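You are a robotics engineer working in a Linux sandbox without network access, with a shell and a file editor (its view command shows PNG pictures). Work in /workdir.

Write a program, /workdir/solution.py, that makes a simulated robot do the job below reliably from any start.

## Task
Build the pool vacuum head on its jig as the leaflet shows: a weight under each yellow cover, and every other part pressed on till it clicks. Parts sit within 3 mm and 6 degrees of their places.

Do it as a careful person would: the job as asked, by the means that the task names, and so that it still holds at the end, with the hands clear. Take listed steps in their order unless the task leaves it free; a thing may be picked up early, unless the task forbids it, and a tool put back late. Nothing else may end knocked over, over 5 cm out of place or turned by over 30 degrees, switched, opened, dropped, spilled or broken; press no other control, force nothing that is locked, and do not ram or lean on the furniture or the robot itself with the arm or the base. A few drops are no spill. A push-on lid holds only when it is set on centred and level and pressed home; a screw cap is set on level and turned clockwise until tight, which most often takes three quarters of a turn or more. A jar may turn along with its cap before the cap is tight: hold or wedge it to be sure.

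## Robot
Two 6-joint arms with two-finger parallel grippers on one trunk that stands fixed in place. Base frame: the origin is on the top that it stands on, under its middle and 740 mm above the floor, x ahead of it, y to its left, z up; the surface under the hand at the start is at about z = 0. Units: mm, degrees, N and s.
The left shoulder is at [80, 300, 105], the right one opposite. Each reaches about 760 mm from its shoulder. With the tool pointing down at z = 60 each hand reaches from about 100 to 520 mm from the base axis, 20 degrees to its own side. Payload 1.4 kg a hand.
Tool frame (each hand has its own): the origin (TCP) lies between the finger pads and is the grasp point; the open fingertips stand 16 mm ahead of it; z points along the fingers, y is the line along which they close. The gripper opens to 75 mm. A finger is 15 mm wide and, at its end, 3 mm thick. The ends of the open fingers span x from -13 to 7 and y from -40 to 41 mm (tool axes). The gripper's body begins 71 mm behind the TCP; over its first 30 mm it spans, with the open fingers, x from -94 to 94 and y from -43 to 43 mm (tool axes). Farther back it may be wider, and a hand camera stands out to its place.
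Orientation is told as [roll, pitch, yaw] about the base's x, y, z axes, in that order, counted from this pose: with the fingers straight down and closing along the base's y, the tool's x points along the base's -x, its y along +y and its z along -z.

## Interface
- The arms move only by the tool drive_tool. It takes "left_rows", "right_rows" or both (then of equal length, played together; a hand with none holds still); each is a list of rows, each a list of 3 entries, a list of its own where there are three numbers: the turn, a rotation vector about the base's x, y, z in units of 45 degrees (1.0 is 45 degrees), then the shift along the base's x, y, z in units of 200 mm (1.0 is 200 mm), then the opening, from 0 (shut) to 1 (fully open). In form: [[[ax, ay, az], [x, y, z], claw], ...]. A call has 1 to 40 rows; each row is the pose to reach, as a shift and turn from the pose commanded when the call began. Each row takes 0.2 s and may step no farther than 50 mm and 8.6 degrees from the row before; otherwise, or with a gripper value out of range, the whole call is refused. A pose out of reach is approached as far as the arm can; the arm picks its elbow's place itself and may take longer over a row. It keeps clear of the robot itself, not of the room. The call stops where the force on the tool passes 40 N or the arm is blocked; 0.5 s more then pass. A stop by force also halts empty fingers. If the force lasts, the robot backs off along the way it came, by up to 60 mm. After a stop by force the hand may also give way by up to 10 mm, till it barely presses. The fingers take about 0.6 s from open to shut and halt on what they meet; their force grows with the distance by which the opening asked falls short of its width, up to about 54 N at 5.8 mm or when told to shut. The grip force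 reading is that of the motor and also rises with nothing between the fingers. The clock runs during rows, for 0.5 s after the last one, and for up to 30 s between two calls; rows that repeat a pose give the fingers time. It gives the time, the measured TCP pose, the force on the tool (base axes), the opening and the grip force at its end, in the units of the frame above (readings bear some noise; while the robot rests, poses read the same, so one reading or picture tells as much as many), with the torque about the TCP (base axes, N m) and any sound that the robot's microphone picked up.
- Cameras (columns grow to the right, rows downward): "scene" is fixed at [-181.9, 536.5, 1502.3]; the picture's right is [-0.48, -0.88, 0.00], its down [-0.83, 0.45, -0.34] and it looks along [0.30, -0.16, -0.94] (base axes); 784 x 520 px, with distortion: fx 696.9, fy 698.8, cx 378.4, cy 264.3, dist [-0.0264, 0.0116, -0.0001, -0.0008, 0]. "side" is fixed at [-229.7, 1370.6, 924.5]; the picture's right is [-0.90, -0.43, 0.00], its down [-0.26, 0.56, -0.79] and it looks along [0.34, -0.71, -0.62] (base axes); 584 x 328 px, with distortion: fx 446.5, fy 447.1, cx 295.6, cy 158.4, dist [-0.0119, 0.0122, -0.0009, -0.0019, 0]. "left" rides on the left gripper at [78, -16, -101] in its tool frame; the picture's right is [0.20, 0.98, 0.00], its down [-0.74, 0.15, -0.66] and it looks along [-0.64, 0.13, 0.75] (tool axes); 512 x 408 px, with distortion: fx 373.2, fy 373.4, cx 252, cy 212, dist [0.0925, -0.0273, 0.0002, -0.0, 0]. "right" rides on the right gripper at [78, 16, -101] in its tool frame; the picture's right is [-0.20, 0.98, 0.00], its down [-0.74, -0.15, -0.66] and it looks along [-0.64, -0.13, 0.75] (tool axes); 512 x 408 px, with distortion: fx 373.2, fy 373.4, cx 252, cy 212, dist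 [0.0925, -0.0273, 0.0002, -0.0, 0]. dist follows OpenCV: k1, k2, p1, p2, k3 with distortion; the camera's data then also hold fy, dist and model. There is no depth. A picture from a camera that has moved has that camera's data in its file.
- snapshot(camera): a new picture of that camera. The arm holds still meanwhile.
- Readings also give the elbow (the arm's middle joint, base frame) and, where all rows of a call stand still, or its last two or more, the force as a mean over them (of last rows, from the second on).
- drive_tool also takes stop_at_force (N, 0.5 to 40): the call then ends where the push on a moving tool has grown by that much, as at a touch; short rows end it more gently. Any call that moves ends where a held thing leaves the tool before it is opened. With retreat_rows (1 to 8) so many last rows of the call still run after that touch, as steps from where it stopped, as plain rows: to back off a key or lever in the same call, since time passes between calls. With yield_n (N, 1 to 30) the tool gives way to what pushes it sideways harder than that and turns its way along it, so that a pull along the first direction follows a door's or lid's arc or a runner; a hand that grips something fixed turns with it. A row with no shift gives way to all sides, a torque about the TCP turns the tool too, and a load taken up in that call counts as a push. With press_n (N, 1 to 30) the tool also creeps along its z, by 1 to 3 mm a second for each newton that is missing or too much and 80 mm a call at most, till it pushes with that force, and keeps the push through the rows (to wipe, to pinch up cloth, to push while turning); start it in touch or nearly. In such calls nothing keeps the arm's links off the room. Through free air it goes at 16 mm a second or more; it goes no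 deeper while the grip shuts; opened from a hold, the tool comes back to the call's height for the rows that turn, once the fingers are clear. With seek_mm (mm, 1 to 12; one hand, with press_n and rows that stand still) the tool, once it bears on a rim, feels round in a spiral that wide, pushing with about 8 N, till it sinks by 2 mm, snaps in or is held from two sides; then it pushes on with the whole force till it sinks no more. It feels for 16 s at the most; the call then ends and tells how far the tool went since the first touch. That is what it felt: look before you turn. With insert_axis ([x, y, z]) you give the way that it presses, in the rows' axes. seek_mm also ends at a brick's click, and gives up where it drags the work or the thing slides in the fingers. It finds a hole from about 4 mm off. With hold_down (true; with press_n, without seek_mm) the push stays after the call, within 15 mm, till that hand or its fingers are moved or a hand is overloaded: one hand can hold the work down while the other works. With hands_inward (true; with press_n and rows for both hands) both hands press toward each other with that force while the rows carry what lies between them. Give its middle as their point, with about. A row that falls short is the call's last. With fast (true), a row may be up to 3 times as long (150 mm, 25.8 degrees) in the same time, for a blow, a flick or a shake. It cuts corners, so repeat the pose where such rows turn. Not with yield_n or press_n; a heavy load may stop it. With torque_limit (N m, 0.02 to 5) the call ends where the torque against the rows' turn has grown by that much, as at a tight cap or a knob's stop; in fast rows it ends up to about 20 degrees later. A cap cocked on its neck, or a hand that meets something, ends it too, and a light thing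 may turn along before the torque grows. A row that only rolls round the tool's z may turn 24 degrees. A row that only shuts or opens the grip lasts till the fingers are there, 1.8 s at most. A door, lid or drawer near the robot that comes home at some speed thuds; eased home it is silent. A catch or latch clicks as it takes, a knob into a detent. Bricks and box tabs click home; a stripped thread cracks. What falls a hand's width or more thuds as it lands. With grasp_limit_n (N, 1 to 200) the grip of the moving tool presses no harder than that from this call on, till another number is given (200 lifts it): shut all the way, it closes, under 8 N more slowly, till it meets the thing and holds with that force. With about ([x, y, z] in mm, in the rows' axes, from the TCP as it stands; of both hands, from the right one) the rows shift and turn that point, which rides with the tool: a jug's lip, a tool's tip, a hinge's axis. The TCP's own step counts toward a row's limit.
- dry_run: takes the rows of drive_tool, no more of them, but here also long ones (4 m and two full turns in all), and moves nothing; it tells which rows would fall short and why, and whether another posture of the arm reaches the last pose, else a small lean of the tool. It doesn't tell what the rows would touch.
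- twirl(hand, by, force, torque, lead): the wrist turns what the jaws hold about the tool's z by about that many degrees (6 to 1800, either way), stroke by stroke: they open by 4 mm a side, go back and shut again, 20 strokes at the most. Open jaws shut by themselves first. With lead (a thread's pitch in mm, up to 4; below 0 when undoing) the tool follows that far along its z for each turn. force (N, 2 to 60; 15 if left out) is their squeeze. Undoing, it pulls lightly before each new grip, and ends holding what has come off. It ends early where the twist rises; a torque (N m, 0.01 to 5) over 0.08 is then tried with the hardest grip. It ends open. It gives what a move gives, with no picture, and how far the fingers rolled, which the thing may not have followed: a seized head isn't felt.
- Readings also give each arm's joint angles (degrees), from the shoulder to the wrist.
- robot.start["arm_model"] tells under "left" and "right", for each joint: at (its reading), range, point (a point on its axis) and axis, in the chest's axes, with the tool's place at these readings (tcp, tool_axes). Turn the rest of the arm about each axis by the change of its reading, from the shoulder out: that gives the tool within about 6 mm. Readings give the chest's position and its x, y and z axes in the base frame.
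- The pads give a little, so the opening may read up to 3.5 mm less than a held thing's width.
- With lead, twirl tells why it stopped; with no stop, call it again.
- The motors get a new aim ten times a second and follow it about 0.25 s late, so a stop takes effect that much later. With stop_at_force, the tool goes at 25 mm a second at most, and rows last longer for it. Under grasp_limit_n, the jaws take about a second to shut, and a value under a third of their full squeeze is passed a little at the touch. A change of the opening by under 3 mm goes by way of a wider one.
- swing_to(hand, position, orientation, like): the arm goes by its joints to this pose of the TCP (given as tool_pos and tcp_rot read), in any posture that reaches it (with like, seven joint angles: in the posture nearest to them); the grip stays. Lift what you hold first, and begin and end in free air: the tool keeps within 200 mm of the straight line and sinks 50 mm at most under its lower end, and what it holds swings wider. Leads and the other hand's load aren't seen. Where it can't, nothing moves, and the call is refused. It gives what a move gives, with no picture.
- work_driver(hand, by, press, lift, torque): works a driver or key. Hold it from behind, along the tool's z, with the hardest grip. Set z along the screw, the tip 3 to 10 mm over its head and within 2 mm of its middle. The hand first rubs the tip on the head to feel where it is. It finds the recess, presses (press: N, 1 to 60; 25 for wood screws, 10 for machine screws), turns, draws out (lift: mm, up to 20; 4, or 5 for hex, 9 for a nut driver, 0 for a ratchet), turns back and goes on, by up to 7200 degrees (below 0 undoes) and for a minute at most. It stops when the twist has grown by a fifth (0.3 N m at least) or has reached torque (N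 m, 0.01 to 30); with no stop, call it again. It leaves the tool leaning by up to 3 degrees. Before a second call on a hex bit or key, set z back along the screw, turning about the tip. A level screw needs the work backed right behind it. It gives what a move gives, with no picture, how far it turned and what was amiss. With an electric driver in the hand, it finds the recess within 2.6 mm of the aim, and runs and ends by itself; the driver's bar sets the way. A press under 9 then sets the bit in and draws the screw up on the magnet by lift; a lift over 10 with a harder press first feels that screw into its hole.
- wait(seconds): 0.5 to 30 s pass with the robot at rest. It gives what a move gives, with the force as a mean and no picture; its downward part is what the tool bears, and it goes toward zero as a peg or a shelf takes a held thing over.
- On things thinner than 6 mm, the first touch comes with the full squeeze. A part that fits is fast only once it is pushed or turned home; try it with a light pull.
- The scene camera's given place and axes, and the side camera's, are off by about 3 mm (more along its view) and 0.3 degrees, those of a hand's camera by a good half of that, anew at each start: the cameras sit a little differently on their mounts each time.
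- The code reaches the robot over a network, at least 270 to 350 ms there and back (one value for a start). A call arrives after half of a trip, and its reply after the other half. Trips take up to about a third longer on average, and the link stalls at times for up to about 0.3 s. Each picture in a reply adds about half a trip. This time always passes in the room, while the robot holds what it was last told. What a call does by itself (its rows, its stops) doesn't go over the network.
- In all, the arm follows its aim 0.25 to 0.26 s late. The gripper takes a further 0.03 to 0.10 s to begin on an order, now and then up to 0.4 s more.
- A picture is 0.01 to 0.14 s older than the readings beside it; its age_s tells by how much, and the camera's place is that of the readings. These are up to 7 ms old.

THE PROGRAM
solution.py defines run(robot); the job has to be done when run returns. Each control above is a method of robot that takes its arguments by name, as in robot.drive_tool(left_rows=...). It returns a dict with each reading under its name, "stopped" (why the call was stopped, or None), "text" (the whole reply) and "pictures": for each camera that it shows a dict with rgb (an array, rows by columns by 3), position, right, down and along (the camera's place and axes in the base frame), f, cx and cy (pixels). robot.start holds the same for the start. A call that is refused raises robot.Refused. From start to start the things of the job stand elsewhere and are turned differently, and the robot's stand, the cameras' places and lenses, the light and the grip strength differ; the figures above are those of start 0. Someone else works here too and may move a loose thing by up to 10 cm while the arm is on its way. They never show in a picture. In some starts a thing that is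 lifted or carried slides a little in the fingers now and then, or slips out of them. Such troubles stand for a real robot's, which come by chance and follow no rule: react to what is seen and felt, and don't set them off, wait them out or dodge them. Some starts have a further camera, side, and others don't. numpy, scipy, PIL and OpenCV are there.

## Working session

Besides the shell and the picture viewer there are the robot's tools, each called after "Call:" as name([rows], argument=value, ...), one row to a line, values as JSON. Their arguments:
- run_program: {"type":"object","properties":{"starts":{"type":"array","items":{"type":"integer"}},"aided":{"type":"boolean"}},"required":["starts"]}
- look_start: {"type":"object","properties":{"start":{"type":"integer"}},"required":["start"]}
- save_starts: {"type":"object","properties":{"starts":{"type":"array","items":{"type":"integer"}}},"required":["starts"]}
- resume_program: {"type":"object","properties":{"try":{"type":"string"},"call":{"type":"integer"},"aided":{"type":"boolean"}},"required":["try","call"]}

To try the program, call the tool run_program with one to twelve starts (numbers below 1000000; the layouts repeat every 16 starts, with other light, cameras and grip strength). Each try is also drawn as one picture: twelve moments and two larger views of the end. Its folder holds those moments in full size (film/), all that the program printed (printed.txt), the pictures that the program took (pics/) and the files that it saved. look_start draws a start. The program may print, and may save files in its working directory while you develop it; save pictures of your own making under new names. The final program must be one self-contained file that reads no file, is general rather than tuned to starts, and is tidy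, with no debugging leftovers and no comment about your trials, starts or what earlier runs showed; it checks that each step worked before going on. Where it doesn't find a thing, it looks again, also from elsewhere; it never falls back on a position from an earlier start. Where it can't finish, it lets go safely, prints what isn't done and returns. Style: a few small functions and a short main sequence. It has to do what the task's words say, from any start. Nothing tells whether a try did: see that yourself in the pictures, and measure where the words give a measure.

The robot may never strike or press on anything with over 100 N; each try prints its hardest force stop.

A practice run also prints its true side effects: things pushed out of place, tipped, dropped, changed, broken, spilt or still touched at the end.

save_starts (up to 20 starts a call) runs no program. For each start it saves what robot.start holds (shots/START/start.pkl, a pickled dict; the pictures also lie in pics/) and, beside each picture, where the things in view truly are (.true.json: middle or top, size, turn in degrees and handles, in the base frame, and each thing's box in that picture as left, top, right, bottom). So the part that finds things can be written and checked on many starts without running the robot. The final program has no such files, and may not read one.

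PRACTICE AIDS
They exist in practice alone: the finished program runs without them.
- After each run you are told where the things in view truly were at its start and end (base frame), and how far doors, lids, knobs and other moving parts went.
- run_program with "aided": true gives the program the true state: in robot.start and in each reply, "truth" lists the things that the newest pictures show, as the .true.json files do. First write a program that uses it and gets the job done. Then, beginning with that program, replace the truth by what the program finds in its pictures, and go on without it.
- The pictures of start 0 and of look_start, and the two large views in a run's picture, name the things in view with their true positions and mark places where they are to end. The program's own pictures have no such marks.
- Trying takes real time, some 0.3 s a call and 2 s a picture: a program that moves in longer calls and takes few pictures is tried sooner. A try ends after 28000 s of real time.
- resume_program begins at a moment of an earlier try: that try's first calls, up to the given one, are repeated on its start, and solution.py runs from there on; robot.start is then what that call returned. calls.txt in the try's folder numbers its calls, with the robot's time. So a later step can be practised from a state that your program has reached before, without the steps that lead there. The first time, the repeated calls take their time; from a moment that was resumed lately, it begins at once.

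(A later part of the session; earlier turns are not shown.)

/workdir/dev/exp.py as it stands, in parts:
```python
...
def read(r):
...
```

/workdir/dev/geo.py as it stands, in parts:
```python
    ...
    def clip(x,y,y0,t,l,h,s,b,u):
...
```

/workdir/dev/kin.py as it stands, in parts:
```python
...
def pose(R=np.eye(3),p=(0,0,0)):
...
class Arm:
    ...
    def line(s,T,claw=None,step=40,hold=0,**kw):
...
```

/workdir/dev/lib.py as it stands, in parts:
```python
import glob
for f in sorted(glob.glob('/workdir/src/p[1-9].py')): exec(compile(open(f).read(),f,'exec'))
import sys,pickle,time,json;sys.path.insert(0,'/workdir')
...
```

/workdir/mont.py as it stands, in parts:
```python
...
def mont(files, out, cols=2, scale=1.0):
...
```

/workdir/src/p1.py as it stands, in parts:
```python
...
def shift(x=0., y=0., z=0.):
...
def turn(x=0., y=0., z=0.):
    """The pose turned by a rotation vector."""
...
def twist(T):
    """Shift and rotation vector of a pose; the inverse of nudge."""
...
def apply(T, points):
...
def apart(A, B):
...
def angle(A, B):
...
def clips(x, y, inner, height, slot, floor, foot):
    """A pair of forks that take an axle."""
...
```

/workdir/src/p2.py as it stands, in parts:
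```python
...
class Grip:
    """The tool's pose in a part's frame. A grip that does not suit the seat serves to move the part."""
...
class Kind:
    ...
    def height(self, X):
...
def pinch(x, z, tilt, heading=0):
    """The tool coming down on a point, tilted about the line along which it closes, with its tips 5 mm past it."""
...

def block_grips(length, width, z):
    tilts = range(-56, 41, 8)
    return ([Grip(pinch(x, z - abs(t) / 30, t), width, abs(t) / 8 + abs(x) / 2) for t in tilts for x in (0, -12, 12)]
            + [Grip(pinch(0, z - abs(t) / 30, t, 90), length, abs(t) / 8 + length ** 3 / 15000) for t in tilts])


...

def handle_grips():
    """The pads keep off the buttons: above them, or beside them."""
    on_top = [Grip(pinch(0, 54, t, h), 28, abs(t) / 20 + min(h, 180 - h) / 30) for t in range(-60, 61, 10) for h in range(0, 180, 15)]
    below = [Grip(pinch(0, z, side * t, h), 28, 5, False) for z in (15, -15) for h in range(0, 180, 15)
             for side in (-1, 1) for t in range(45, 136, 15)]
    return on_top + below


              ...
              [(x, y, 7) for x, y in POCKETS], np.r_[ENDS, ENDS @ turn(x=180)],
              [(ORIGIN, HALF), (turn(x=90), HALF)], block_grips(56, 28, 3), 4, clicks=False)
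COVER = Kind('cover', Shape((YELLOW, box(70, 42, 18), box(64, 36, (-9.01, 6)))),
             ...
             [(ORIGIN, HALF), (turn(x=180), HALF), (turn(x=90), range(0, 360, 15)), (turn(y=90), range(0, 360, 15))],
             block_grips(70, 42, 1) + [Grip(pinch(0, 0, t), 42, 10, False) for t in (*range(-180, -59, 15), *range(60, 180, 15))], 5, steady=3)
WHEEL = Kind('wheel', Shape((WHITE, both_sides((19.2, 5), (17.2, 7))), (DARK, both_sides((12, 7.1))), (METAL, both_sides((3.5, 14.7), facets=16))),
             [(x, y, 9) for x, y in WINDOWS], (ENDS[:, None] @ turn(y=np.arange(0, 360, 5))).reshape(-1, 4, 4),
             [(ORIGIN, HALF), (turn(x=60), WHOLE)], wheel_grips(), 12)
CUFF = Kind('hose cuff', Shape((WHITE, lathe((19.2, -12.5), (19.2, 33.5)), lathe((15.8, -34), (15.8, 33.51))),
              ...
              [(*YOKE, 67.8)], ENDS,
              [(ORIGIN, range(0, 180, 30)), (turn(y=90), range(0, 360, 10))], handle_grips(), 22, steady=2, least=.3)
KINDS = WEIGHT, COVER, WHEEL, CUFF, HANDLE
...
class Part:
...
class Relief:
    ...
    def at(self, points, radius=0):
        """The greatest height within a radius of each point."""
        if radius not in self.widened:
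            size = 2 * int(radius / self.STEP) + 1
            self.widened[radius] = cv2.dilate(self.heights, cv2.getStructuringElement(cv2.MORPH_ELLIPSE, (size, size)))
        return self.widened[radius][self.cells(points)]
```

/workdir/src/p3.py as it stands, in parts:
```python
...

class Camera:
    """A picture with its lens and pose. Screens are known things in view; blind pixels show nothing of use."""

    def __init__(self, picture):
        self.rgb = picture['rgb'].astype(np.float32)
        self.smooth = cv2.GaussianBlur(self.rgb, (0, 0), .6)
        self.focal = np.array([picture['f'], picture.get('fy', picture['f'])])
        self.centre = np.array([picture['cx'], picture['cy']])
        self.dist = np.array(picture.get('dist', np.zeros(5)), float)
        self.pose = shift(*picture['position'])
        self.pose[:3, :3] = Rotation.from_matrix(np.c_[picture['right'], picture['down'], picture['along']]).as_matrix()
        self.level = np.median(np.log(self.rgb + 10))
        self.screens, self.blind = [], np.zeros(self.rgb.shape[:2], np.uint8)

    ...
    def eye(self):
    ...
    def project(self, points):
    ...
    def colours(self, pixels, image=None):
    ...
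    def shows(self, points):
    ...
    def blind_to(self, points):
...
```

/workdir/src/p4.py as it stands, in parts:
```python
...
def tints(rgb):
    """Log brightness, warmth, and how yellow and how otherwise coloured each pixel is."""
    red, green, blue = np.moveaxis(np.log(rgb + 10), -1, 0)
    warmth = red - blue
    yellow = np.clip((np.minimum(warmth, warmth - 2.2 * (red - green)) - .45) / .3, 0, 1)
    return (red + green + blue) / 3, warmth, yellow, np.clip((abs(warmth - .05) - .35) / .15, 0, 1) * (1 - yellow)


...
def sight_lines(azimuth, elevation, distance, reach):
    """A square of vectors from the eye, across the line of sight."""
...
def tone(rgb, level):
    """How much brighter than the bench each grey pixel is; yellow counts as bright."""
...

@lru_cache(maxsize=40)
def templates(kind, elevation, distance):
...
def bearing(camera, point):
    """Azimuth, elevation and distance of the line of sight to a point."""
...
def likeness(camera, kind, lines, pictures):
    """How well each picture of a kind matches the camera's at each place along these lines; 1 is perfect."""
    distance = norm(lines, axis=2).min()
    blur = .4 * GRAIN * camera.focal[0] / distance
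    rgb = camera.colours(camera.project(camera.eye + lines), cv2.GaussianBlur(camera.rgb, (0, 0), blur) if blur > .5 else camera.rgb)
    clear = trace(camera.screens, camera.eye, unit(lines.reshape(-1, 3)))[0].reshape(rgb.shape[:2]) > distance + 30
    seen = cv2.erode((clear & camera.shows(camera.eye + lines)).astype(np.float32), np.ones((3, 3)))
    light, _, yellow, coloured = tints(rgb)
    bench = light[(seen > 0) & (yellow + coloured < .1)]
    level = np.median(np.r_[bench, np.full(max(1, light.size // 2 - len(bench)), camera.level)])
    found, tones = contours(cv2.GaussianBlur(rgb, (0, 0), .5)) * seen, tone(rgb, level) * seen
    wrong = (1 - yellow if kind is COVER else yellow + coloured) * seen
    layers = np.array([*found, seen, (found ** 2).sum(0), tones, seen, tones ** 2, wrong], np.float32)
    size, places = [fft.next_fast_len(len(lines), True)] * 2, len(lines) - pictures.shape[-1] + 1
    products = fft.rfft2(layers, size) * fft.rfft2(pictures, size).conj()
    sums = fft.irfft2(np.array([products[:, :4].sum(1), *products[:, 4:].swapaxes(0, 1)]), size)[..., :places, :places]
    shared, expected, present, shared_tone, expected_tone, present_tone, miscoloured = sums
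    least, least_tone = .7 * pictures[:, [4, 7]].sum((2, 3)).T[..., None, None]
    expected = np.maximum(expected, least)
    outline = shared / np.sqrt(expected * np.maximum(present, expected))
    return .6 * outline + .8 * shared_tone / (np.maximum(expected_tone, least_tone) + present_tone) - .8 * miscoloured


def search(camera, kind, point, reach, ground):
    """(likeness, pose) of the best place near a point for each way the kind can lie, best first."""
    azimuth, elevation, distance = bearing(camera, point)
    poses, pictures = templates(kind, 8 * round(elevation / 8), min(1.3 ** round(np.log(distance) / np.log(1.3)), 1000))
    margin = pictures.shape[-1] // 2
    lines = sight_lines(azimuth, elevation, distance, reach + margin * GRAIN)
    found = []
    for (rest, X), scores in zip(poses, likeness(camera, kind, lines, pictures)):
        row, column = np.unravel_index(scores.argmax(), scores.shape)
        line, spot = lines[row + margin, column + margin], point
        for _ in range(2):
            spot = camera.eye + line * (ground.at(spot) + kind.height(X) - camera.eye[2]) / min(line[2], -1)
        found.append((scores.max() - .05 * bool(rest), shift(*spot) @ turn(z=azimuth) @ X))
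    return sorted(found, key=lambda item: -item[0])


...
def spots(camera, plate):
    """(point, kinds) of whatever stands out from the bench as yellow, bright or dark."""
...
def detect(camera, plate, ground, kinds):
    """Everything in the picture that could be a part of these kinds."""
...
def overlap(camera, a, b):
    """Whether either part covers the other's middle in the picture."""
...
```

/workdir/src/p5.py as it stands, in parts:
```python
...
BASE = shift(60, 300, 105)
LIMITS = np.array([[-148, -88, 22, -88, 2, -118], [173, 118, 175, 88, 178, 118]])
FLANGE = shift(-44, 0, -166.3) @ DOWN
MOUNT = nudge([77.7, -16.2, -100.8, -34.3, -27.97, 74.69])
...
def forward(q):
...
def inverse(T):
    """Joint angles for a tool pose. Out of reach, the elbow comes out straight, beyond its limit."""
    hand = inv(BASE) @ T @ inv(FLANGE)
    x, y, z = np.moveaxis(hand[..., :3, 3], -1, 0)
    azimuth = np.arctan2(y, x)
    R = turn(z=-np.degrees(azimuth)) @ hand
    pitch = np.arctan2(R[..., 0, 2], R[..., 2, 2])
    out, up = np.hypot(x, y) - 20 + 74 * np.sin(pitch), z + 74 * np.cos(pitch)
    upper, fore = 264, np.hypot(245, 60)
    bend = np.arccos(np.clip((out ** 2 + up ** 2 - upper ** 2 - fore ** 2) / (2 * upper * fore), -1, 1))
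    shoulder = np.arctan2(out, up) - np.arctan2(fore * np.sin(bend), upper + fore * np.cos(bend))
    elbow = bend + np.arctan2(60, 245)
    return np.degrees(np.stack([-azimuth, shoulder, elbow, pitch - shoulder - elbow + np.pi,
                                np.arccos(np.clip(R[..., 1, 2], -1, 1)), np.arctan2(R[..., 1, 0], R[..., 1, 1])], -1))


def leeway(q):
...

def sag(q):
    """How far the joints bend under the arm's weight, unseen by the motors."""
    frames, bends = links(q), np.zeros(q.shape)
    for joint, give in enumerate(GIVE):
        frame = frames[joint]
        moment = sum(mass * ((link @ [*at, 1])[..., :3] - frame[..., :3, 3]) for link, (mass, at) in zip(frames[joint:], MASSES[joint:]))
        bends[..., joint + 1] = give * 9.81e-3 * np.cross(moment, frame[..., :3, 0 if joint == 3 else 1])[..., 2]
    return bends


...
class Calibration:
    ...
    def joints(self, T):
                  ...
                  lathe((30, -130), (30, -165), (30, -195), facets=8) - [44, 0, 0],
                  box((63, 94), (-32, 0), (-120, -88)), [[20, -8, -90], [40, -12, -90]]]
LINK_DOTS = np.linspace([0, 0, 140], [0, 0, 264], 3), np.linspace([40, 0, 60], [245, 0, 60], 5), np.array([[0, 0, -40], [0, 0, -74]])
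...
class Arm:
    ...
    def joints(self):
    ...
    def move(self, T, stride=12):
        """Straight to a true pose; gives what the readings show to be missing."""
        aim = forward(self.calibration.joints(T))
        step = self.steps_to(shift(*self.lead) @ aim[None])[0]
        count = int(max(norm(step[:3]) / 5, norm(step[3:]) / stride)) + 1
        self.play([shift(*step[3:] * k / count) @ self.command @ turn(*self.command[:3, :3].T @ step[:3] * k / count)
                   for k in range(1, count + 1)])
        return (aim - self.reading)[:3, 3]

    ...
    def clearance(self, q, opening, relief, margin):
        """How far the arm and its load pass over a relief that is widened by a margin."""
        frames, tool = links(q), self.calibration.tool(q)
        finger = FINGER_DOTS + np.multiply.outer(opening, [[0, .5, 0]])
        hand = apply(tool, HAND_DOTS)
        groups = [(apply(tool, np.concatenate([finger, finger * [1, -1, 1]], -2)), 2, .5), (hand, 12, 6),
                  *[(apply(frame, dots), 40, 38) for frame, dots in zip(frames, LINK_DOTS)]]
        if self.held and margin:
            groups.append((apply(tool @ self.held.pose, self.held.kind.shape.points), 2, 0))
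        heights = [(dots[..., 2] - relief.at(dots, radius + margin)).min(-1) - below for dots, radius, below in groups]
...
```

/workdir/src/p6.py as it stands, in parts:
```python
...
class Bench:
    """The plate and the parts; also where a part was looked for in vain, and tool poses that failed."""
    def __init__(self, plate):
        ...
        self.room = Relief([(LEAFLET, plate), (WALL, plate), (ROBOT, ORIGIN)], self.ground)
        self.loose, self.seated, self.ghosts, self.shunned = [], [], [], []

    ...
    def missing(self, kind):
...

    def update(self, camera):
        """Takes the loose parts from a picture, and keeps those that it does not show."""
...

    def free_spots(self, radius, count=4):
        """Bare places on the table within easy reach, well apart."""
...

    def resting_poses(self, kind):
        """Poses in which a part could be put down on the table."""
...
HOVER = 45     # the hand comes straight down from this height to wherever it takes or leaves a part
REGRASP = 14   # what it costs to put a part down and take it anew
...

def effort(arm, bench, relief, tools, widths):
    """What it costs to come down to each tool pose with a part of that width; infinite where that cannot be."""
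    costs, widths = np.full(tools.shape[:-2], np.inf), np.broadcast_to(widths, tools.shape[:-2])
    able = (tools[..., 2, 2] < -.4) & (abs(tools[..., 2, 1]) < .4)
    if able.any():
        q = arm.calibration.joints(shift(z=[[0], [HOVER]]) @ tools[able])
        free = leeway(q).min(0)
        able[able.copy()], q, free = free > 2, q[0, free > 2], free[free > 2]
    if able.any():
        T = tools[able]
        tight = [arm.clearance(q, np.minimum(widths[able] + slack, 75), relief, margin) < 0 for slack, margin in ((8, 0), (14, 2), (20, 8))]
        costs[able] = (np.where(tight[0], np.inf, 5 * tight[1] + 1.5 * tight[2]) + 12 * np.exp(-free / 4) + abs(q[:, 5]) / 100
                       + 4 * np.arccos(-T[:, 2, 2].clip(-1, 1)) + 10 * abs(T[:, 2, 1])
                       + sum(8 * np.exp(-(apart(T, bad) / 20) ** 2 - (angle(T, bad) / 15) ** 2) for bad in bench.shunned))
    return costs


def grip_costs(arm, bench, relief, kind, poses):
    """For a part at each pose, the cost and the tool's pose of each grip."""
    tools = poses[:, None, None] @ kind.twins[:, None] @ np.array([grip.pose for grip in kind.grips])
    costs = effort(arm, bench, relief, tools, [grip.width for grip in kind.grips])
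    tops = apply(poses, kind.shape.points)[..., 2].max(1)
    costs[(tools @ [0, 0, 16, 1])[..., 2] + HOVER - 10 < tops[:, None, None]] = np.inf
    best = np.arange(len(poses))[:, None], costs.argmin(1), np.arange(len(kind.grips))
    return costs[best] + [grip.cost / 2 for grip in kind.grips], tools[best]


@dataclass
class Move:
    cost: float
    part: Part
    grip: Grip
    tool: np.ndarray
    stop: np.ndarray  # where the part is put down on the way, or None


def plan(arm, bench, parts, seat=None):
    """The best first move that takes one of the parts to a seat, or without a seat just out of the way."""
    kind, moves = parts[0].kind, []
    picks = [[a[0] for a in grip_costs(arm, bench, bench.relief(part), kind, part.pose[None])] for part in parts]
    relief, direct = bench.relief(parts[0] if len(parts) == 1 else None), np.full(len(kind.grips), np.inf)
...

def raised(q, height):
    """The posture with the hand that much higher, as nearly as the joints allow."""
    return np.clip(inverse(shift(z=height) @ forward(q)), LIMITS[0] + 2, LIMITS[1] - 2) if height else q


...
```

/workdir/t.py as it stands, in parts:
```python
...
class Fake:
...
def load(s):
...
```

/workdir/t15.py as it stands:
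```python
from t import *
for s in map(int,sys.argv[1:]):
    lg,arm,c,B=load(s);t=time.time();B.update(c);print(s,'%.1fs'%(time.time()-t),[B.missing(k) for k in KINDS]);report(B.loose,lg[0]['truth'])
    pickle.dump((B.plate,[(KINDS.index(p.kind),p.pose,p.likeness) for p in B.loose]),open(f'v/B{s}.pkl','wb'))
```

```bash
cd /workdir; cat > t14.py <<'E'
from t import *
ims=[]
for s,p in ((26,(362,508,40)),(27,(400,465,20)),(23,(149,486,66))):
    lg,arm,c,B=load(s);c.blind_to(apply(B.plate,LEAFLET.points));p=np.array(p,float)
    print([q for q,k in spots(c,B.plate) if HANDLE in k and norm(q-p)<90],sum(HANDLE in k for q,k in spots(c,B.plate)))
    R=search(c,HANDLE,p,30,B.ground);print([(round(a,2),twist(X)[:3],X[:3,2]) for a,X in R[:2]])
    az,el,d=bearing(c,p);rgb=c.colours(c.project(c.eye+sight_lines(az,el,d,110)));l,w,y,col=tints(rgb)
    ims+=[rgb[...,::-1].astype(np.uint8)]+[cv2.cvtColor((a*255).clip(0,255).astype(np.uint8),8) for a in (col,tone(rgb,c.level)*.5+.6)]
    print(rgb[66:72,68].mean(0),np.exp(c.level)-10)
mont(ims,'v/b.png',3,2)
E
python3 t14.py
```

```text
[array([322., 554.,  15.]), array([326., 486.,  15.]), array([370., 426.,  15.]), array([370., 486.,  15.]), array([402., 526.,  15.])] 27
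[(np.float32(0.41), array([382.79, 511.12,  66.5 ]), array([0., 0., 1.])), (np.float32(0.4), array([368.06, 474.61,  79.48]), array([0., 0., 1.]))]
[65.29 67.28 70.03] 113.999985
[array([330., 498.,  15.]), array([374., 386.,  15.]), array([374., 426.,  15.]), array([410., 490.,  15.])] 20
[(np.float32(0.51), array([399.61, 439.  ,  14.3 ]), array([-0.33, -0.94,  0.  ])), (np.float32(0.44), array([399.88, 440.59,  14.3 ]), array([0.33, 0.94, 0.  ]))]
[85.94 81.56 79.68] 122.99997
[array([102., 538.,  15.]), array([158., 482.,  15.]), array([210., 494.,  15.])] 23
[(np.float32(0.4), array([148.99, 486.02,  66.5 ]), array([0., 0., 1.])), (np.float32(0.36), array([156.99, 481.77,  66.5 ]), array([0., 0., 1.]))]
[48.01 47.61 47.25] 129.99998
```

View /workdir/v/b.png

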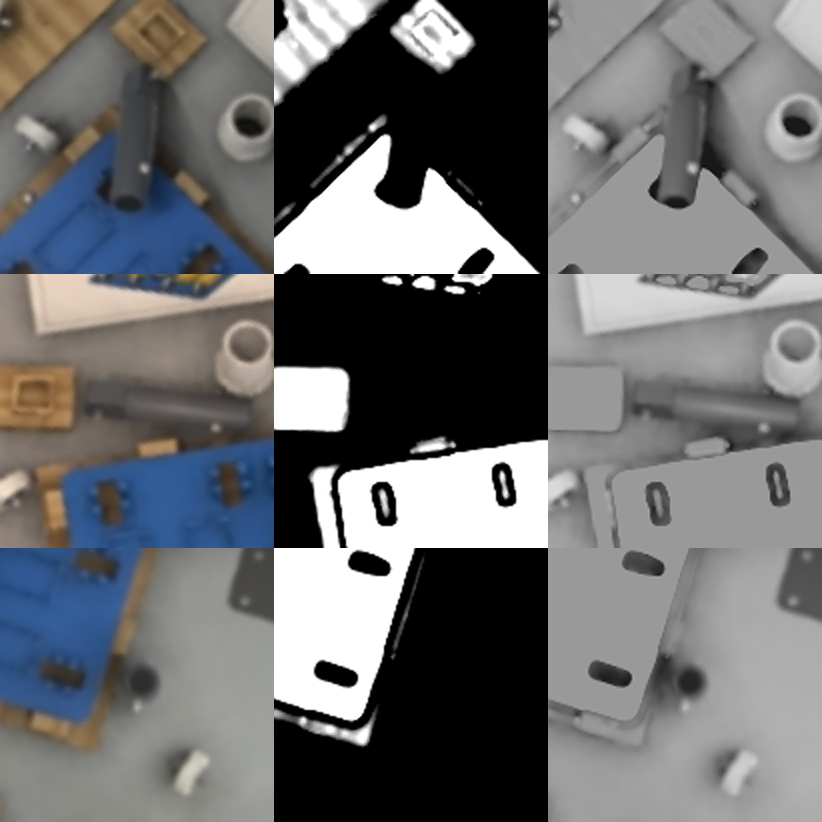

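```bash
cd /workdir; python3 - <<'E'
def sub(p,a,b):
    p='/workdir/src/'+p;s=open(p).read();assert a in s,(p,a);open(p,'w').write(s.replace(a,b))
sub('p3.py',"""        self.rgb = picture['rgb'].astype(np.float32)
""","""        self.rgb = white_balanced(picture['rgb'].astype(np.float32))
""")
sub('p3.py',"""class Camera:
""","""def white_balanced(rgb):
    logs = np.log(rgb[::4, ::4].reshape(-1, 3) + 10)
    casts = logs - logs.mean(1, keepdims=True)
    greys = casts[(np.ptp(casts, axis=1) < .25) & (logs.min(1) > np.log(90)) & (logs.max(1) < np.log(255))]
    return rgb / np.exp(np.median(np.r_[greys, np.zeros((500, 3), np.float32)], 0))


class Camera:
""")
sub('p4.py',"np.clip((abs(warmth - .05) - .35) / .15, 0, 1)","np.clip((abs(warmth + .04) - .22) / .14, 0, 1)")
sub('p2.py',"(turn(y=90), range(0, 360, 10))], handle","(turn(y=90), range(0, 360, 10)), (turn(y=65), range(0, 360, 10))], handle")
sub('p4.py',"""        line, spot = lines[row + margin, column + margin], point
        for _ in range(2):
            spot = camera.eye + line * (ground.at(spot) + kind.height(X) - camera.eye[2]) / min(line[2], -1)
        found.append((scores.max() - .05 * bool(rest), shift(*spot) @ turn(z=azimuth) @ X))
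""","""        line, spot, X = lines[row + margin, column + margin], point, turn(z=azimuth) @ X
        corners = apply(X, kind.shape.points)
        foot = corners[corners[:, 2] < corners[:, 2].min() + 3].mean(0)
        for _ in range(2):
            spot = camera.eye + line * (ground.at(spot + foot) + kind.height(X) - camera.eye[2]) / min(line[2], -1)
        found.append((scores.max() - .05 * bool(rest), shift(*spot) @ X))
""")
s=open('/workdir/src/p6.py').read();a=s.index('    def update(self');b=s.index('    def free_spots')
s=s[:a]+'''    def forget_moved(self, camera):
        """Drops the loose parts at whose place the scene camera's picture differs from its last one."""
        before, self.picture = self.picture or camera, camera
        for part in self.loose[:]:
            points = apply(part.pose, np.r_[part.kind.shape.points, part.kind.shape.points / 2])
            seen = camera.shows(points) & before.shows(points)
            old, new = (np.log(one.colours(one.project(points[None])) + 10)[0] - one.level for one in (before, camera))
            if abs(new - old)[seen].sum() / 3 > .06 * max(seen.sum(), len(seen) / 2):
                self.loose.remove(part)

    def take_stock(self, camera):
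        """Adds the likeliest finds in a picture for the parts that are missing."""
        camera.blind_to(apply(self.plate, LEAFLET.points))
        camera.blind_to(box((-300, -55), (-300, 1000), (0,)))
        for part in sorted(detect(camera, self.plate, self.ground, list(filter(self.missing, KINDS))), key=lambda part: -part.likeness):
            if (part.likeness > part.kind.least and self.missing(part.kind)
                    and not any(ghost.kind is part.kind and apart(ghost.pose, part.pose) < 15 for ghost in self.ghosts)
                    and not any(overlap(camera, part, other) for other in self.loose + self.seated)):
                self.loose.append(part)

'''+s[b:]
s=s.replace("self.loose, self.seated, self.ghosts, self.shunned = [], [], [], []","self.loose, self.seated, self.ghosts, self.shunned, self.picture = [], [], [], [], None")
open('/workdir/src/p6.py','w').write(s)
E
sed -i 's/B.update(c)/B.take_stock(c)/' t15.py
(python3 t15.py 16 17 18 19 20 21 22 23 > a.txt & python3 t15.py 24 25 26 27 28 29 30 31 > b.txt; wait); cat a.txt b.txt | paste - - - - - - | sed 's/\t */ /g' | sed 's/0\././g'
```

```text
16 22.8s [0, 0, 0, 0, 0] weig .84 .83 .81 .80 cove .78 .78 .74 .72 whee .79 .70 .70 .68 .66 .63 .58 .57 hose [.61 431 458 33] hand [.73 473 766 66]
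17 35.2s [0, 0, 0, 0, 0] weig .72 .61 .60 .55 cove .72 .71 .68 .67 whee .73 .69 .63 .62 .61 .58 .52 .45 hose [.59 454 409 33] hand [.56 522 618 66]
18 18.2s [0, 0, 0, 0, 0] weig .90 .87 .87 .84 cove .77 .76 .76 .65 whee .76 .75 .75 .68 .65 .62 .61 .60 hose [.70 409 458 33] hand [.58 480 653 14]
19 21.2s [0, 0, 0, 0, 0] weig .84 .83 .81 .78 cove .79 .75 .73 .72 whee .79 .73 .67 .66 .66 .65 .64 .59 hose [.66 415 453 33] hand [.61 498 693 14]
20 11.2s [0, 0, 0, 0, 0] weig .90 .85 .79 .79 cove .81 .72 .68 .68 whee .78 .76 .73 .72 .68 .68 .68 .62 hose [.67 430 416 33] hand [.58 193 782 66]
21 15.9s [0, 0, 0, 0, 0] weig .90 .87 .85 .85 cove .87 .80 .76 .75 whee .79 .73 .72 .70 .65 .65 .62 .60 hose [.70 475 360 33] hand [.74 544 734 66]
22 28.8s [0, 0, 0, 0, 0] weig .91 .88 .86 .83 cove .78 .76 .72 .72 whee .67 .66 .62 .62 .58 .58 .54 .53 hose [.60 472 484 33] hand [.65 413 810 66]
23 23.7s [0, 0, 0, 0, 0] weig .83 .80 .79 .76 cove .71 .69 .69 .68 whee .78 .76 .76 .75 .69 .62 .55 .55 hose [.59 406 346 33] hand [.43 148 485 66]
24 25.4s [0, 0, 0, 0, 0] weig .84 .82 .80 .78 cove .72 .71 .70 .64 whee .77 .70 .69 .67 .66 .65 .60 .53 hose [.68 422 409 33] hand [.46 338 566 66]
25 25.8s [0, 0, 0, 0, 0] weig .93 .87 .86 .85 cove .84 .75 .71 .71 whee .76 .74 .74 .69 .67 .65 .59 .56 hose [.63 422 434 33] hand [.75 481 696 66]
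26 23.4s [0, 0, 0, 0, 0] weig .86 .83 .77 .71 cove .79 .75 .75 .75 whee .65 .64 .61 .61 .59 .58 .55 .54 hose [.58 433 451 33] hand [.42 363 505 53]
27 12.9s [0, 0, 0, 0, 0] weig .89 .85 .80 .76 cove .80 .72 .69 .68 whee .78 .77 .77 .72 .68 .67 .65 .63 hose [.61 423 372 33] hand [.58 402 439 14]
28 22.3s [0, 0, 0, 0, 0] weig .86 .81 .77 .63 cove .74 .74 .73 .67 whee .75 .74 .70 .67 .67 .65 .56 .55 hose [.57 429 465 33] hand [.55 308 773 66]
29 21.6s [0, 0, 2, 0, 0] weig .90 .86 .82 .79 cove .84 .82 .81 .80 whee .75 .67 .66 .62 .58 .52 hose [.69 416 336 33] hand [.75 470 750 66]
30 18.3s [0, 0, 1, 0, 0] weig .91 .85 .84 .73 cove .78 .72 .71 .70 whee .72 .66 .64 .61 .58 .56 .55 hose [.63 594 641 33] hand [.63 406 300 66]
31 2.5s [0, 0, 0, 0, 0] weig .91 .88 .86 .82 cove .80 .76 .74 .73 whee .75 .74 .73 .70 .69 .67 .65 .65 hose [.62 485 427 33] hand [.65 213 712 66]
```

```bash
cd /workdir; cat > dev/ed.py <<'E'
def sub(p,a,b):
    p='/workdir/src/'+p;s=open(p).read();assert a in s,(p,a);open(p,'w').write(s.replace(a,b))
E
python3 - <<'E'
exec(open('/workdir/dev/ed.py').read())
sub('p4.py',"wrong = (1 - yellow if kind is COVER else yellow + coloured) * seen","wrong = cv2.erode(1 - yellow if kind is COVER else yellow + coloured, np.ones((4, 4))) * seen")
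sub('p4.py',"maxsize=40","maxsize=60")
E
(python3 t15.py 16 17 18 19 20 21 22 23 > a.txt & python3 t15.py 24 25 26 27 28 29 30 31 > b.txt; wait); cat a.txt b.txt | paste - - - - - - | sed 's/\t */ /g' | sed 's/0\././g' | sed 's/weig.*whee//'
cat > t16.py <<'E'
from t import *
def fake(s):
    P,L=pickle.load(open(f'v/B{s}.pkl','rb'));lg=pickle.load(open(glob.glob(f'runs/01[01]_start{s}/log.pkl')[0],'rb'))
    B=Bench(P);B.loose=[Part(KINDS[k],X,l) for k,X,l in L];return Arm(Fake(lg)),B
if __name__=='__main__':
  for s in map(int,sys.argv[1:]):
    arm,B=fake(s);out=[];t=time.time()
    for k in KINDS:
        out.append(k.name[:3])
        for seat in k.seats:
            S=B.plate@shift(*seat);o=''
            for n in range(4):
                parts=[p for p in B.loose if p.kind is k]
                if not parts: o='none';break
                m=plan(arm,B,parts,S);o+='%.0f'%m.cost
                if not np.isfinite(m.cost): o+=str([p.pose[:2,3].round().tolist() for p in parts]);B.loose.remove(m.part);break
                if m.stop is None: B.loose.remove(m.part);B.seated.append(Part(k,S));break
                m.part.pose=m.stop;o+='>'
            out.append(o)
    print(s-16,'%.0fs'%(time.time()-t),' '.join(out),flush=True)
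E
(python3 t16.py 16 17 18 19 20 21 22 23 > a.txt & python3 t16.py 24 25 26 27 28 29 30 31 > b.txt; wait); cat a.txt b.txt
```

```text
16 22.9s [0, 0, 0, 0, 0]  .79 .70 .70 .68 .66 .64 .63 .57 hose [.61 431 458 33] hand [.73 473 766 66]
17 27.9s [0, 0, 0, 0, 0]  .73 .69 .63 .62 .61 .58 .57 .52 hose [.59 454 409 33] hand [.56 522 618 66]
18 15.2s [0, 0, 0, 0, 0]  .76 .75 .75 .68 .65 .62 .61 .60 hose [.70 409 458 33] hand [.59 480 655 14]
19 17.4s [0, 0, 0, 0, 0]  .79 .73 .67 .66 .66 .65 .64 .59 hose [.66 415 453 33] hand [.63 498 693 14]
20 1.8s [0, 0, 0, 0, 0]  .78 .76 .73 .72 .71 .68 .68 .68 hose [.67 430 416 33] hand [.58 193 782 66]
21 14.8s [0, 0, 0, 0, 0]  .79 .73 .72 .70 .65 .65 .62 .60 hose [.70 475 360 33] hand [.74 544 734 66]
22 27.4s [0, 0, 0, 0, 0]  .67 .66 .62 .62 .62 .58 .54 .54 hose [.60 472 484 33] hand [.67 413 810 66]
23 2.9s [0, 0, 0, 0, 0]  .78 .76 .76 .75 .69 .62 .55 .55 hose [.59 406 346 33] hand [.43 148 485 66]
24 24.7s [0, 0, 0, 0, 0]  .77 .70 .69 .67 .66 .65 .60 .59 hose [.68 422 409 33] hand [.46 338 566 66]
25 23.2s [0, 0, 0, 0, 0]  .76 .74 .74 .69 .67 .66 .63 .59 hose [.63 422 434 33] hand [.75 481 696 66]
26 2.8s [0, 0, 0, 0, 0]  .66 .65 .64 .61 .61 .59 .58 .55 hose [.58 433 451 33] hand [.46 362 503 53]
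27 1.9s [0, 0, 0, 0, 0]  .78 .77 .77 .72 .68 .67 .67 .65 hose [.61 423 372 33] hand [.58 402 439 14]
28 21.3s [0, 0, 0, 0, 0]  .75 .74 .70 .67 .67 .65 .61 .59 hose [.57 429 465 33] hand [.55 308 773 66]
29 2.9s [0, 0, 2, 0, 0]  .75 .67 .66 .62 .58 .52 hose [.70 416 336 33] hand [.75 470 750 66]
30 16.6s [0, 0, 0, 0, 0]  .72 .66 .65 .61 .58 .56 .55 .53 hose [.64 594 641 33] hand [.63 406 300 66]
31 17.6s [0, 0, 0, 0, 0]  .75 .74 .73 .73 .70 .69 .65 .65 hose [.62 485 427 33] hand [.65 213 712 66]
0 43s wei 0 0 1 5 cov 2 5 9 11 whe 1 1 2 3 3 3 23>1 inf[[385.0, 777.0]] hos 3 han 12
1 40s wei 1 1 2 inf[[602.0, -34.0]] cov 3 5 6 9 whe 2 2 2 3 4 inf[[493.0, 820.0], [629.0, 715.0], [647.0, 649.0]] inf[[629.0, 715.0], [647.0, 649.0]] inf[[647.0, 649.0]] hos 3 han 8
2 50s wei 1 1 1 inf[[595.0, 28.0]] cov 1 4 3 13 whe 1 1 2 2 2 27>3 28>2 inf[[482.0, 813.0]] hos 3 han 38>10
3 44s wei 1 1 2 6 cov 2 5 5 19 whe 1 1 1 2 3 5 inf[[524.0, 559.0], [551.0, 738.0]] inf[[551.0, 738.0]] hos 3 han 40>11
4 36s wei 1 1 8 27>1 cov 5 8 7 inf[[559.0, 39.0]] whe 1 2 2 3 4 4 5 4 hos 3 han 10
5 49s wei 1 2 24>0 inf[[621.0, 33.0]] cov 1 3 7 36 whe 1 2 2 4 3 3 4 20>2 hos 3 han 12
6 48s wei 1 1 3 24>1 cov 3 6 5 19 whe 1 2 2 3 3 3 inf[[597.0, 747.0], [578.0, 661.0]] inf[[578.0, 661.0]] hos 5 han 10
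7 48s wei 1 1 12 22>4 cov 1 6 6 33 whe 1 1 2 2 2 4 24>2 41>2 hos 3 han 6
8 47s wei 1 1 19>0 23>1 cov 2 6 5 6 whe 1 2 3 inf[[574.0, 599.0], [315.0, 800.0], [511.0, 705.0], [415.0, 805.0], [206.0, 810.0]] 3 4 4 28>2 hos 3 han 5
9 52s wei 1 1 2 11 cov 1 8 10 inf[[574.0, 31.0]] whe 1 2 2 8 21>2 25>3 25>1 inf[[502.0, 777.0]] hos 3 han 13
10 60s wei 1 2 6 30>3 cov 1 6 8 inf[[571.0, 27.0]] whe 1 2 2 inf[[180.0, 721.0], [129.0, 739.0], [531.0, 679.0], [525.0, 578.0], [385.0, 835.0]] 4 4 27>2 29>2 hos 3 han 28>6
11 50s wei 1 1 8 32>1 cov 1 4 6 14 whe 1 2 2 4 5 5 25>2 33>2 hos 3 han 32>10
12 44s wei 0 1 2 9 cov 1 6 5 11 whe 1 1 1 2 3 5 4 28>2 hos 3 han 8
13 32s wei 0 1 3 21>1 cov 1 3 6 10 whe 1 1 2 3 4 5 none none hos 3 han 12
14 39s wei 1 1 11 25>1 cov 1 4 6 41 whe 1 3 2 3 3 3 4 5 hos 13 han 8
15 46s wei 1 1 11 12 cov 1 6 6 inf[[595.0, 30.0]] whe 1 2 3 4 5 5 24>1 inf[[566.0, 762.0]] hos 4 han 6
```

```bash
cd /workdir; python3 - <<'E'
exec(open('/workdir/dev/ed.py').read())
sub('p2.py',"""            size = 2 * int(radius / self.STEP) + 1
            self.widened[radius] = cv2.dilate(self.heights, cv2.getStructuringElement(cv2.MORPH_ELLIPSE, (size, size)))
""","""            cells = int(radius / self.STEP)
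            square = cv2.dilate(self.heights, np.ones((3, 3)), iterations=round(.4 * cells))
            self.widened[radius] = cv2.dilate(square, cv2.getStructuringElement(cv2.MORPH_CROSS, (3, 3)), iterations=round(.6 * cells))
""")
s=open('/workdir/src/p2.py').read();a=s.index('def block_grips');b=s.index('def handle_grips')
s=s[:a]+'''def block_grips(length, width, height):
    """The fingertips stay 5 mm above the block's underside."""
    levels = {t: 5 - height / 2 + 5 * np.cos(np.radians(t)) + 5.5 * abs(np.sin(np.radians(t))) for t in range(-55, 41, 5)}
    return ([Grip(pinch(x, z, t), width, abs(t) / 8 + abs(x) / 2) for t, z in levels.items() for x in (0, -12, 12)]
            + [Grip(pinch(0, z, t, 90), length, abs(t) / 8 + length ** 3 / 15000) for t, z in levels.items()])


def wheel_grips():
    """A wheel goes on held by its sides, with the fingertips clear of the clips."""
    tread = [Grip(pinch(0, 0, t, 90) @ shift(z=-back), 38, abs(t) / 12 + back, False)
             for t in range(-120, 121, 4) for back in (0, 4) if abs(t) >= 10 * back]
    return [Grip(pinch(0, 14.5, 0), 14, 0)] + tread


'''+s[b:]
s=s.replace("block_grips(56, 28, 3)","block_grips(56, 28, 14)").replace("block_grips(70, 42, 1)","block_grips(70, 42, 18)")
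s=s.replace("np.arange(0, 360, 5))).reshape","np.arange(0, 360, 4))).reshape")
open('/workdir/src/p2.py','w').write(s)
sub('p5.py',"[-148, -88, 22, -88, 2, -118]","[-148, -88, 16, -88, 2, -118]")
sub('p5.py',"box((63, 94), (-32, 0), (-120, -88)), [[20","apply(MOUNT, box(26, 26, (-25, 1))), [[20")
sub('p5.py',"(hand, 12, 6)","(hand, 12, 3)")
sub('p5.py',"""def sag(q):""","""def within_limits(q):
    return np.clip(q, LIMITS[0] + 2, LIMITS[1] - 2)


def sag(q):""")
sub('p5.py',"aim = forward(self.calibration.joints(T))","aim = forward(within_limits(self.calibration.joints(T)))")
sub('p6.py',"np.clip(inverse(shift(z=height) @ forward(q)), LIMITS[0] + 2, LIMITS[1] - 2)","within_limits(inverse(shift(z=height) @ forward(q)))")
s=open('/workdir/src/p6.py').read();a=s.index('def effort');b=s.index('def raised')
s=s[:a]+'''def effort(arm, bench, relief, tools, widths):
    """What it costs to come down to each tool pose with a part of that width; infinite where that cannot be."""
    costs, widths = np.full(tools.shape[:-2], np.inf), np.broadcast_to(widths, tools.shape[:-2])
    able = (tools[..., 2, 2] < -.4) & (abs(tools[..., 2, 1]) < .45) & (widths < 72)
    if able.any():
        q = arm.calibration.joints(tools[able])
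        fine = (leeway(q) > 3) & (apart(forward(raised(q, HOVER)), shift(z=HOVER) @ forward(q)) < 13)
        able[able.copy()], q = fine, q[fine]
    if able.any():
        T = tools[able]
        tight = [arm.clearance(q, np.minimum(widths[able] + slack, 75), relief, margin) < 0 for slack, margin in ((8, 0), (14, 2), (20, 8))]
        costs[able] = (np.where(tight[0], np.inf, 5 * tight[1] + 1.5 * tight[2]) + abs(q[:, 5]) / 100
                       + 6 * np.exp(-leeway(q) / 10) + 4 * np.exp(-leeway(raised(q, HOVER)) / 4)
                       + 4 * np.arccos(-T[:, 2, 2].clip(-1, 1)) + 10 * abs(T[:, 2, 1])
                       + sum(8 * np.exp(-(apart(T, bad) / 20) ** 2 - (angle(T, bad) / 15) ** 2) for bad in bench.shunned))
    return costs


def grip_costs(arm, bench, relief, kind, poses, spare=0):
    """For a part at each pose, the cost and the tool's pose of each grip."""
    tools = poses[:, None, None] @ kind.twins[:, None] @ np.array([grip.pose for grip in kind.grips])
    costs = effort(arm, bench, relief, tools, np.add.outer(spare, [[grip.width for grip in kind.grips]]))
    tops = apply(poses, kind.shape.points)[..., 2].max(1)
    costs[(tools @ [0, 0, 16, 1])[..., 2] + HOVER - 10 < tops[:, None, None]] = np.inf
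    best = np.arange(len(poses))[:, None], costs.argmin(1), np.arange(len(kind.grips))
    return costs[best] + [grip.cost / 2 for grip in kind.grips], tools[best]


@dataclass
class Move:
    cost: float
    part: Part
    grip: Grip
    tool: np.ndarray
    skew: float       # between the jaws and the part, about the vertical
    stop: np.ndarray  # where the part is put down on the way, or None


def best_pick(arm, bench, part, onward, stops=None, skews=(0,)):
    """The best way to take a part, given what each grip costs from there on."""
    poses = shift(*part.pose[:3, 3]) @ turn(z=skews) @ shift(*-part.pose[:3, 3]) @ part.pose
    costs, tools = grip_costs(arm, bench, bench.relief(part), part.kind, poses, np.abs(skews) / 2)
    costs += onward + np.abs(skews)[:, None] / 3
    k, g = np.unravel_index(costs.argmin(), costs.shape)
    return Move(costs[k, g], part, part.kind.grips[g], tools[k, g], skews[k], None if stops is None else stops[g])


def plan(arm, bench, parts, seat, aside=False):
    """The best first move on the way of one of the parts to a seat; aside, it is one to the table."""
    kind, relief = parts[0].kind, bench.relief(parts[0] if len(parts) == 1 else None)
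    direct = grip_costs(arm, bench, bench.room if aside else relief, kind, seat[None])[0][0]
    direct[[not grip.suits_seat for grip in kind.grips]] = np.inf
    moves = [best_pick(arm, bench, part, direct + (np.inf if aside else 0)) for part in parts]
    if min(move.cost for move in moves) > REGRASP + 4 and len(poses := bench.resting_poses(kind)):
        resting, onward = grip_costs(arm, bench, relief, kind, poses)[0], direct
        for _ in range(3):
            via = resting + REGRASP + (resting + onward).min(1, keepdims=True)
            onward = np.minimum(direct, via.min(0))
        moves += [best_pick(arm, bench, part, via.min(0), poses[via.argmin(0)], (0, -13, 13, -26, 26)) for part in parts]
    return min(moves, key=lambda move: move.cost)


'''+s[b:]
open('/workdir/src/p6.py','w').write(s)
E
sed -i "s/m.part.pose=m.stop;o+='>'/m.part.pose=m.stop;o+='(%d,%d)>'%(m.skew,m.grip.width)/" t16.py
(python3 t16.py 16 17 18 19 20 21 22 23 > a.txt & python3 t16.py 24 25 26 27 28 29 30 31 > b.txt; wait); cat a.txt b.txt
```

```text
0 48s wei 1 1 2 5 cov 3 5 7 10 whe 2 2 2 4 4 4 23(0,38)>2 inf[[385.0, 777.0]] hos 3 han 12
1 38s wei 1 1 3 13 cov 3 5 5 9 whe 2 2 3 4 4 25(13,14)>1 inf[[629.0, 715.0], [647.0, 649.0]] inf[[647.0, 649.0]] hos 3 han 8
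2 42s wei 1 1 2 13 cov 1 5 3 8 whe 1 2 2 3 3 26(0,38)>3 27(0,38)>2 30(-26,14)>2 hos 3 han 41(0,28)>10
3 38s wei 1 1 2 6 cov 2 5 5 16 whe 2 2 2 3 3 6 inf[[524.0, 559.0], [551.0, 738.0]] inf[[551.0, 738.0]] hos 3 han 41(0,28)>12
4 14s wei 1 1 5 13 cov 4 8 7 23 whe 2 2 3 4 4 5 4 5 hos 3 han 10
5 26s wei 1 3 9 48(-13,56)>2 cov 2 3 6 36 whe 2 2 2 4 4 3 5 21(0,38)>2 hos 4 han 12
6 31s wei 1 2 4 10 cov 3 6 6 14 whe 1 2 3 4 3 4 28(-26,14)>2 inf[[597.0, 747.0]] hos 5 han 10
7 38s wei 1 1 5 19 cov 1 6 5 32 whe 1 2 2 3 2 5 24(0,38)>2 36(0,38)>2 hos 3 han 7
8 43s wei 1 1 5 9 cov 2 5 5 6 whe 2 2 3 inf[[574.0, 599.0], [511.0, 705.0], [157.0, 732.0], [415.0, 805.0], [206.0, 810.0]] 3 5 4 26(0,38)>2 hos 3 han 6
9 61s wei 1 1 2 7 cov 1 8 9 39 whe 2 2 3 6 21(0,38)>2 25(0,38)>3 25(0,38)>2 inf[[502.0, 777.0]] hos 3 han 13
10 45s wei 1 2 5 17 cov 1 6 6 40(-26,42)>4 whe 2 2 3 inf[[180.0, 721.0], [129.0, 739.0], [531.0, 679.0], [525.0, 578.0], [385.0, 835.0]] 4 5 26(0,38)>2 29(0,38)>2 hos 3 han 29(0,28)>7
11 53s wei 2 2 8 14 cov 1 5 6 15 whe 1 2 3 4 5 5 24(0,38)>2 31(0,38)>2 hos 3 han 33(0,28)>10
12 23s wei 1 2 2 8 cov 2 6 5 9 whe 2 2 2 3 3 5 5 27(0,38)>2 hos 4 han 8
13 10s wei 1 2 4 6 cov 2 3 6 10 whe 2 2 2 3 5 6 none none hos 3 han 12
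14 26s wei 1 2 6 10 cov 1 4 6 36 whe 2 inf[[443.0, 479.0], [278.0, 587.0], [292.0, 840.0], [109.0, 566.0], [507.0, 613.0], [175.0, 718.0], [276.0, 724.0]] 2 3 3 3 4 5 hos 13 han 8
15 29s wei 1 2 7 8 cov 1 6 7 35(26,42)>3 whe 2 2 3 4 5 5 24(0,38)>2 32(0,38)>2 hos 4 han 6
```

```bash
cd /workdir; cat > t17.py <<'E'
from t16 import *
def why(arm,B,p,alone):
    k=p.kind;sk=(0,-13,13,-26,26);poses=shift(*p.pose[:3,3])@turn(z=sk)@shift(*-p.pose[:3,3])@p.pose
    T=poses[:,None,None]@k.twins[:,None]@np.array([g.pose for g in k.grips]);W=np.broadcast_to(np.add.outer(np.abs(sk)/2,[[g.width for g in k.grips]]),T.shape[:3])
    ok=(T[...,2,2]<-.4)&(abs(T[...,2,1])<.45);T,W=T[ok],W[ok];q=arm.calibration.joints(T);ok=leeway(q)>3;T,W,q=T[ok],W[ok],q[ok]
    R=B.room if alone else B.relief(p)
    if not len(q): print('   unreachable');return
    c=arm.clearance(q,W+8,R,0);i=c.argmax();t=T[i]
    f=FINGER_DOTS+[0,(W[i]+8)/2,0];f=apply(t,np.r_[f,f*[1,-1,1]]);h=apply(t,HAND_DOTS);ch=h[:,2]-R.at(h,12)-3
    print('  ',len(q),'best %.1f'%c[i],'w',W[i],'tilt %.0f'%np.degrees(np.arccos(-t[2,2])),'yz %.2f'%t[2,1],'fing %.1f'%(f[:,2]-R.at(f,2)-.5).min(),'hand %.1f'%ch.min(),HAND_DOTS[ch.argmin()],'short %.0f'%apart(forward(raised(q[i],HOVER)),shift(z=HOVER)@forward(q[i])),(c>0).sum())
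for s,xy in ((16,(385,777)),(17,(629,715)),(17,(647,649)),(19,(524,559)),(19,(551,738)),(22,(597,747)),(25,(502,777))):
    arm,B=fake(s);p=min(B.loose,key=lambda p:norm(p.pose[:2,3]-xy));print(s-16,p.pose[:3,3],p.pose[:3,1],'r',norm(p.pose[:2,3]-[60,300]),B.plate[:2,3])
    why(arm,B,p,0);why(arm,B,p,1)
E
python3 t17.py
```

```text
0 [384.98 777.14  14.66] [-0.38 -0.33  0.87] r 577.2991753159931 [267.72 352.37]
   9544 best 10.8 w 44.5 tilt 28 yz -0.00 fing 10.7 hand 54.6 [ 89.3   -5.33 -91.51] short 26 1434
   9544 best 10.8 w 44.5 tilt 28 yz -0.00 fing 10.7 hand 54.6 [ 89.3   -5.33 -91.51] short 26 2054
1 [629.22 714.54  19.2 ] [-0.36 -0.93  0.  ] r 704.1676736517664 [319.42 352.78]
   322 best 0.4 w 44.5 tilt 54 yz -0.28 fing 5.8 hand 0.3 [ -14.    0. -165.] short 36 2
   322 best 5.9 w 44.5 tilt 54 yz -0.28 fing 5.8 hand 13.0 [ 106.01   -8.78 -111.12] short 36 32
1 [646.79 649.06  19.2 ] [-0.99  0.17  0.  ] r 682.7599027211281 [319.42 352.78]
   409 best -16.3 w 38.0 tilt 53 yz 0.21 fing 8.4 hand -16.3 [ -22.79  -21.21 -130.  ] short 37 0
   409 best 8.0 w 44.5 tilt 49 yz 0.21 fing 7.9 hand 9.4 [ 100.73  -34.24 -111.14] short 37 18
3 [523.54 559.33  14.66] [0.27 0.42 0.87] r 531.1519830110111 [261.37 349.73]
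   1726 best -66.9 w 51.0 tilt 63 yz 0.45 fing -66.9 hand -59.6 [-95. -45. -58.] short 0 0
   1726 best -66.9 w 51.0 tilt 63 yz 0.45 fing -66.9 hand -59.6 [-95. -45. -58.] short 0 0
3 [550.54 737.95  14.66] [-0.46  0.19  0.87] r 657.5953840985197 [261.37 349.73]
   827 best 1.8 w 51.0 tilt 50 yz -0.23 fing 1.8 hand 6.6 [ 89.3   -5.33 -91.51] short 0 8
   827 best 2.8 w 51.0 tilt 51 yz -0.17 fing 3.7 hand 2.8 [ 89.3   -5.33 -91.51] short 29 34
6 [596.55 747.38  19.2 ] [-0.91  0.42  0.  ] r 698.5927454192189 [311.15 398.8 ]
   82 best 1.1 w 51.0 tilt 52 yz 0.41 fing 1.0 hand 2.0 [ 100.73  -34.24 -111.14] short 35 2
   82 best 1.1 w 51.0 tilt 52 yz 0.41 fing 1.0 hand 2.0 [ 100.73  -34.24 -111.14] short 35 2
9 [501.94 777.14  19.2 ] [ 0.35 -0.94  0.  ] r 650.3604521362704 [259.24 351.05]
   365 best 7.8 w 20.5 tilt 52 yz 0.00 fing 20.2 hand 7.7 [ 106.01   -8.78 -111.12] short 31 1
   365 best 22.5 w 27.0 tilt 40 yz 0.00 fing 22.4 hand 39.4 [ 89.3   -5.33 -91.51] short 38 115
```

```bash
cd /workdir; python3 - <<'E'
exec(open('/workdir/dev/ed.py').read())
sub('p5.py',"[-148, -88, 16, -88, 2, -118]","[-148, -88, 15, -88, 2, -118]")
sub('p5.py',"/ (2 * upper * fore), -1, 1))","/ (2 * upper * fore), -1, .9984))")
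sub('p5.py',"Out of reach, the elbow comes out straight, beyond its limit.","Out of reach, the arm comes out stretched toward it.")
sub('p2.py',"wheel_grips(), 12)","wheel_grips(), 12, steady=2)")
E
cat > t18.py <<'E'
from t import *
ims=[]
for s in (19,20,17,23):
    lg=pickle.load(open(glob.glob(f'runs/01[01]_start{s}/log.pkl')[0],'rb'));P=pickle.load(open(f'v/B{s}.pkl','rb'))[0]
    for e in lg[:2]:
        c=Camera(e['pic']);im=cv2.resize(c.rgb[...,::-1].clip(0,255).astype(np.uint8),None,fx=3,fy=3,interpolation=cv2.INTER_CUBIC)
        for p in c.project(apply(P,LEAFLET.points)): cv2.circle(im,tuple(((p+.5)*3).astype(int).tolist()),3,(0,0,255),-1)
        ims.append(cv2.getRectSubPix(im,(520,480),tuple((c.project(apply(P,[290,150,90]))*3).tolist())))
mont(ims[:6],'v/a.png',3,1)
E
python3 t18.py
```

```text
(no output)
```

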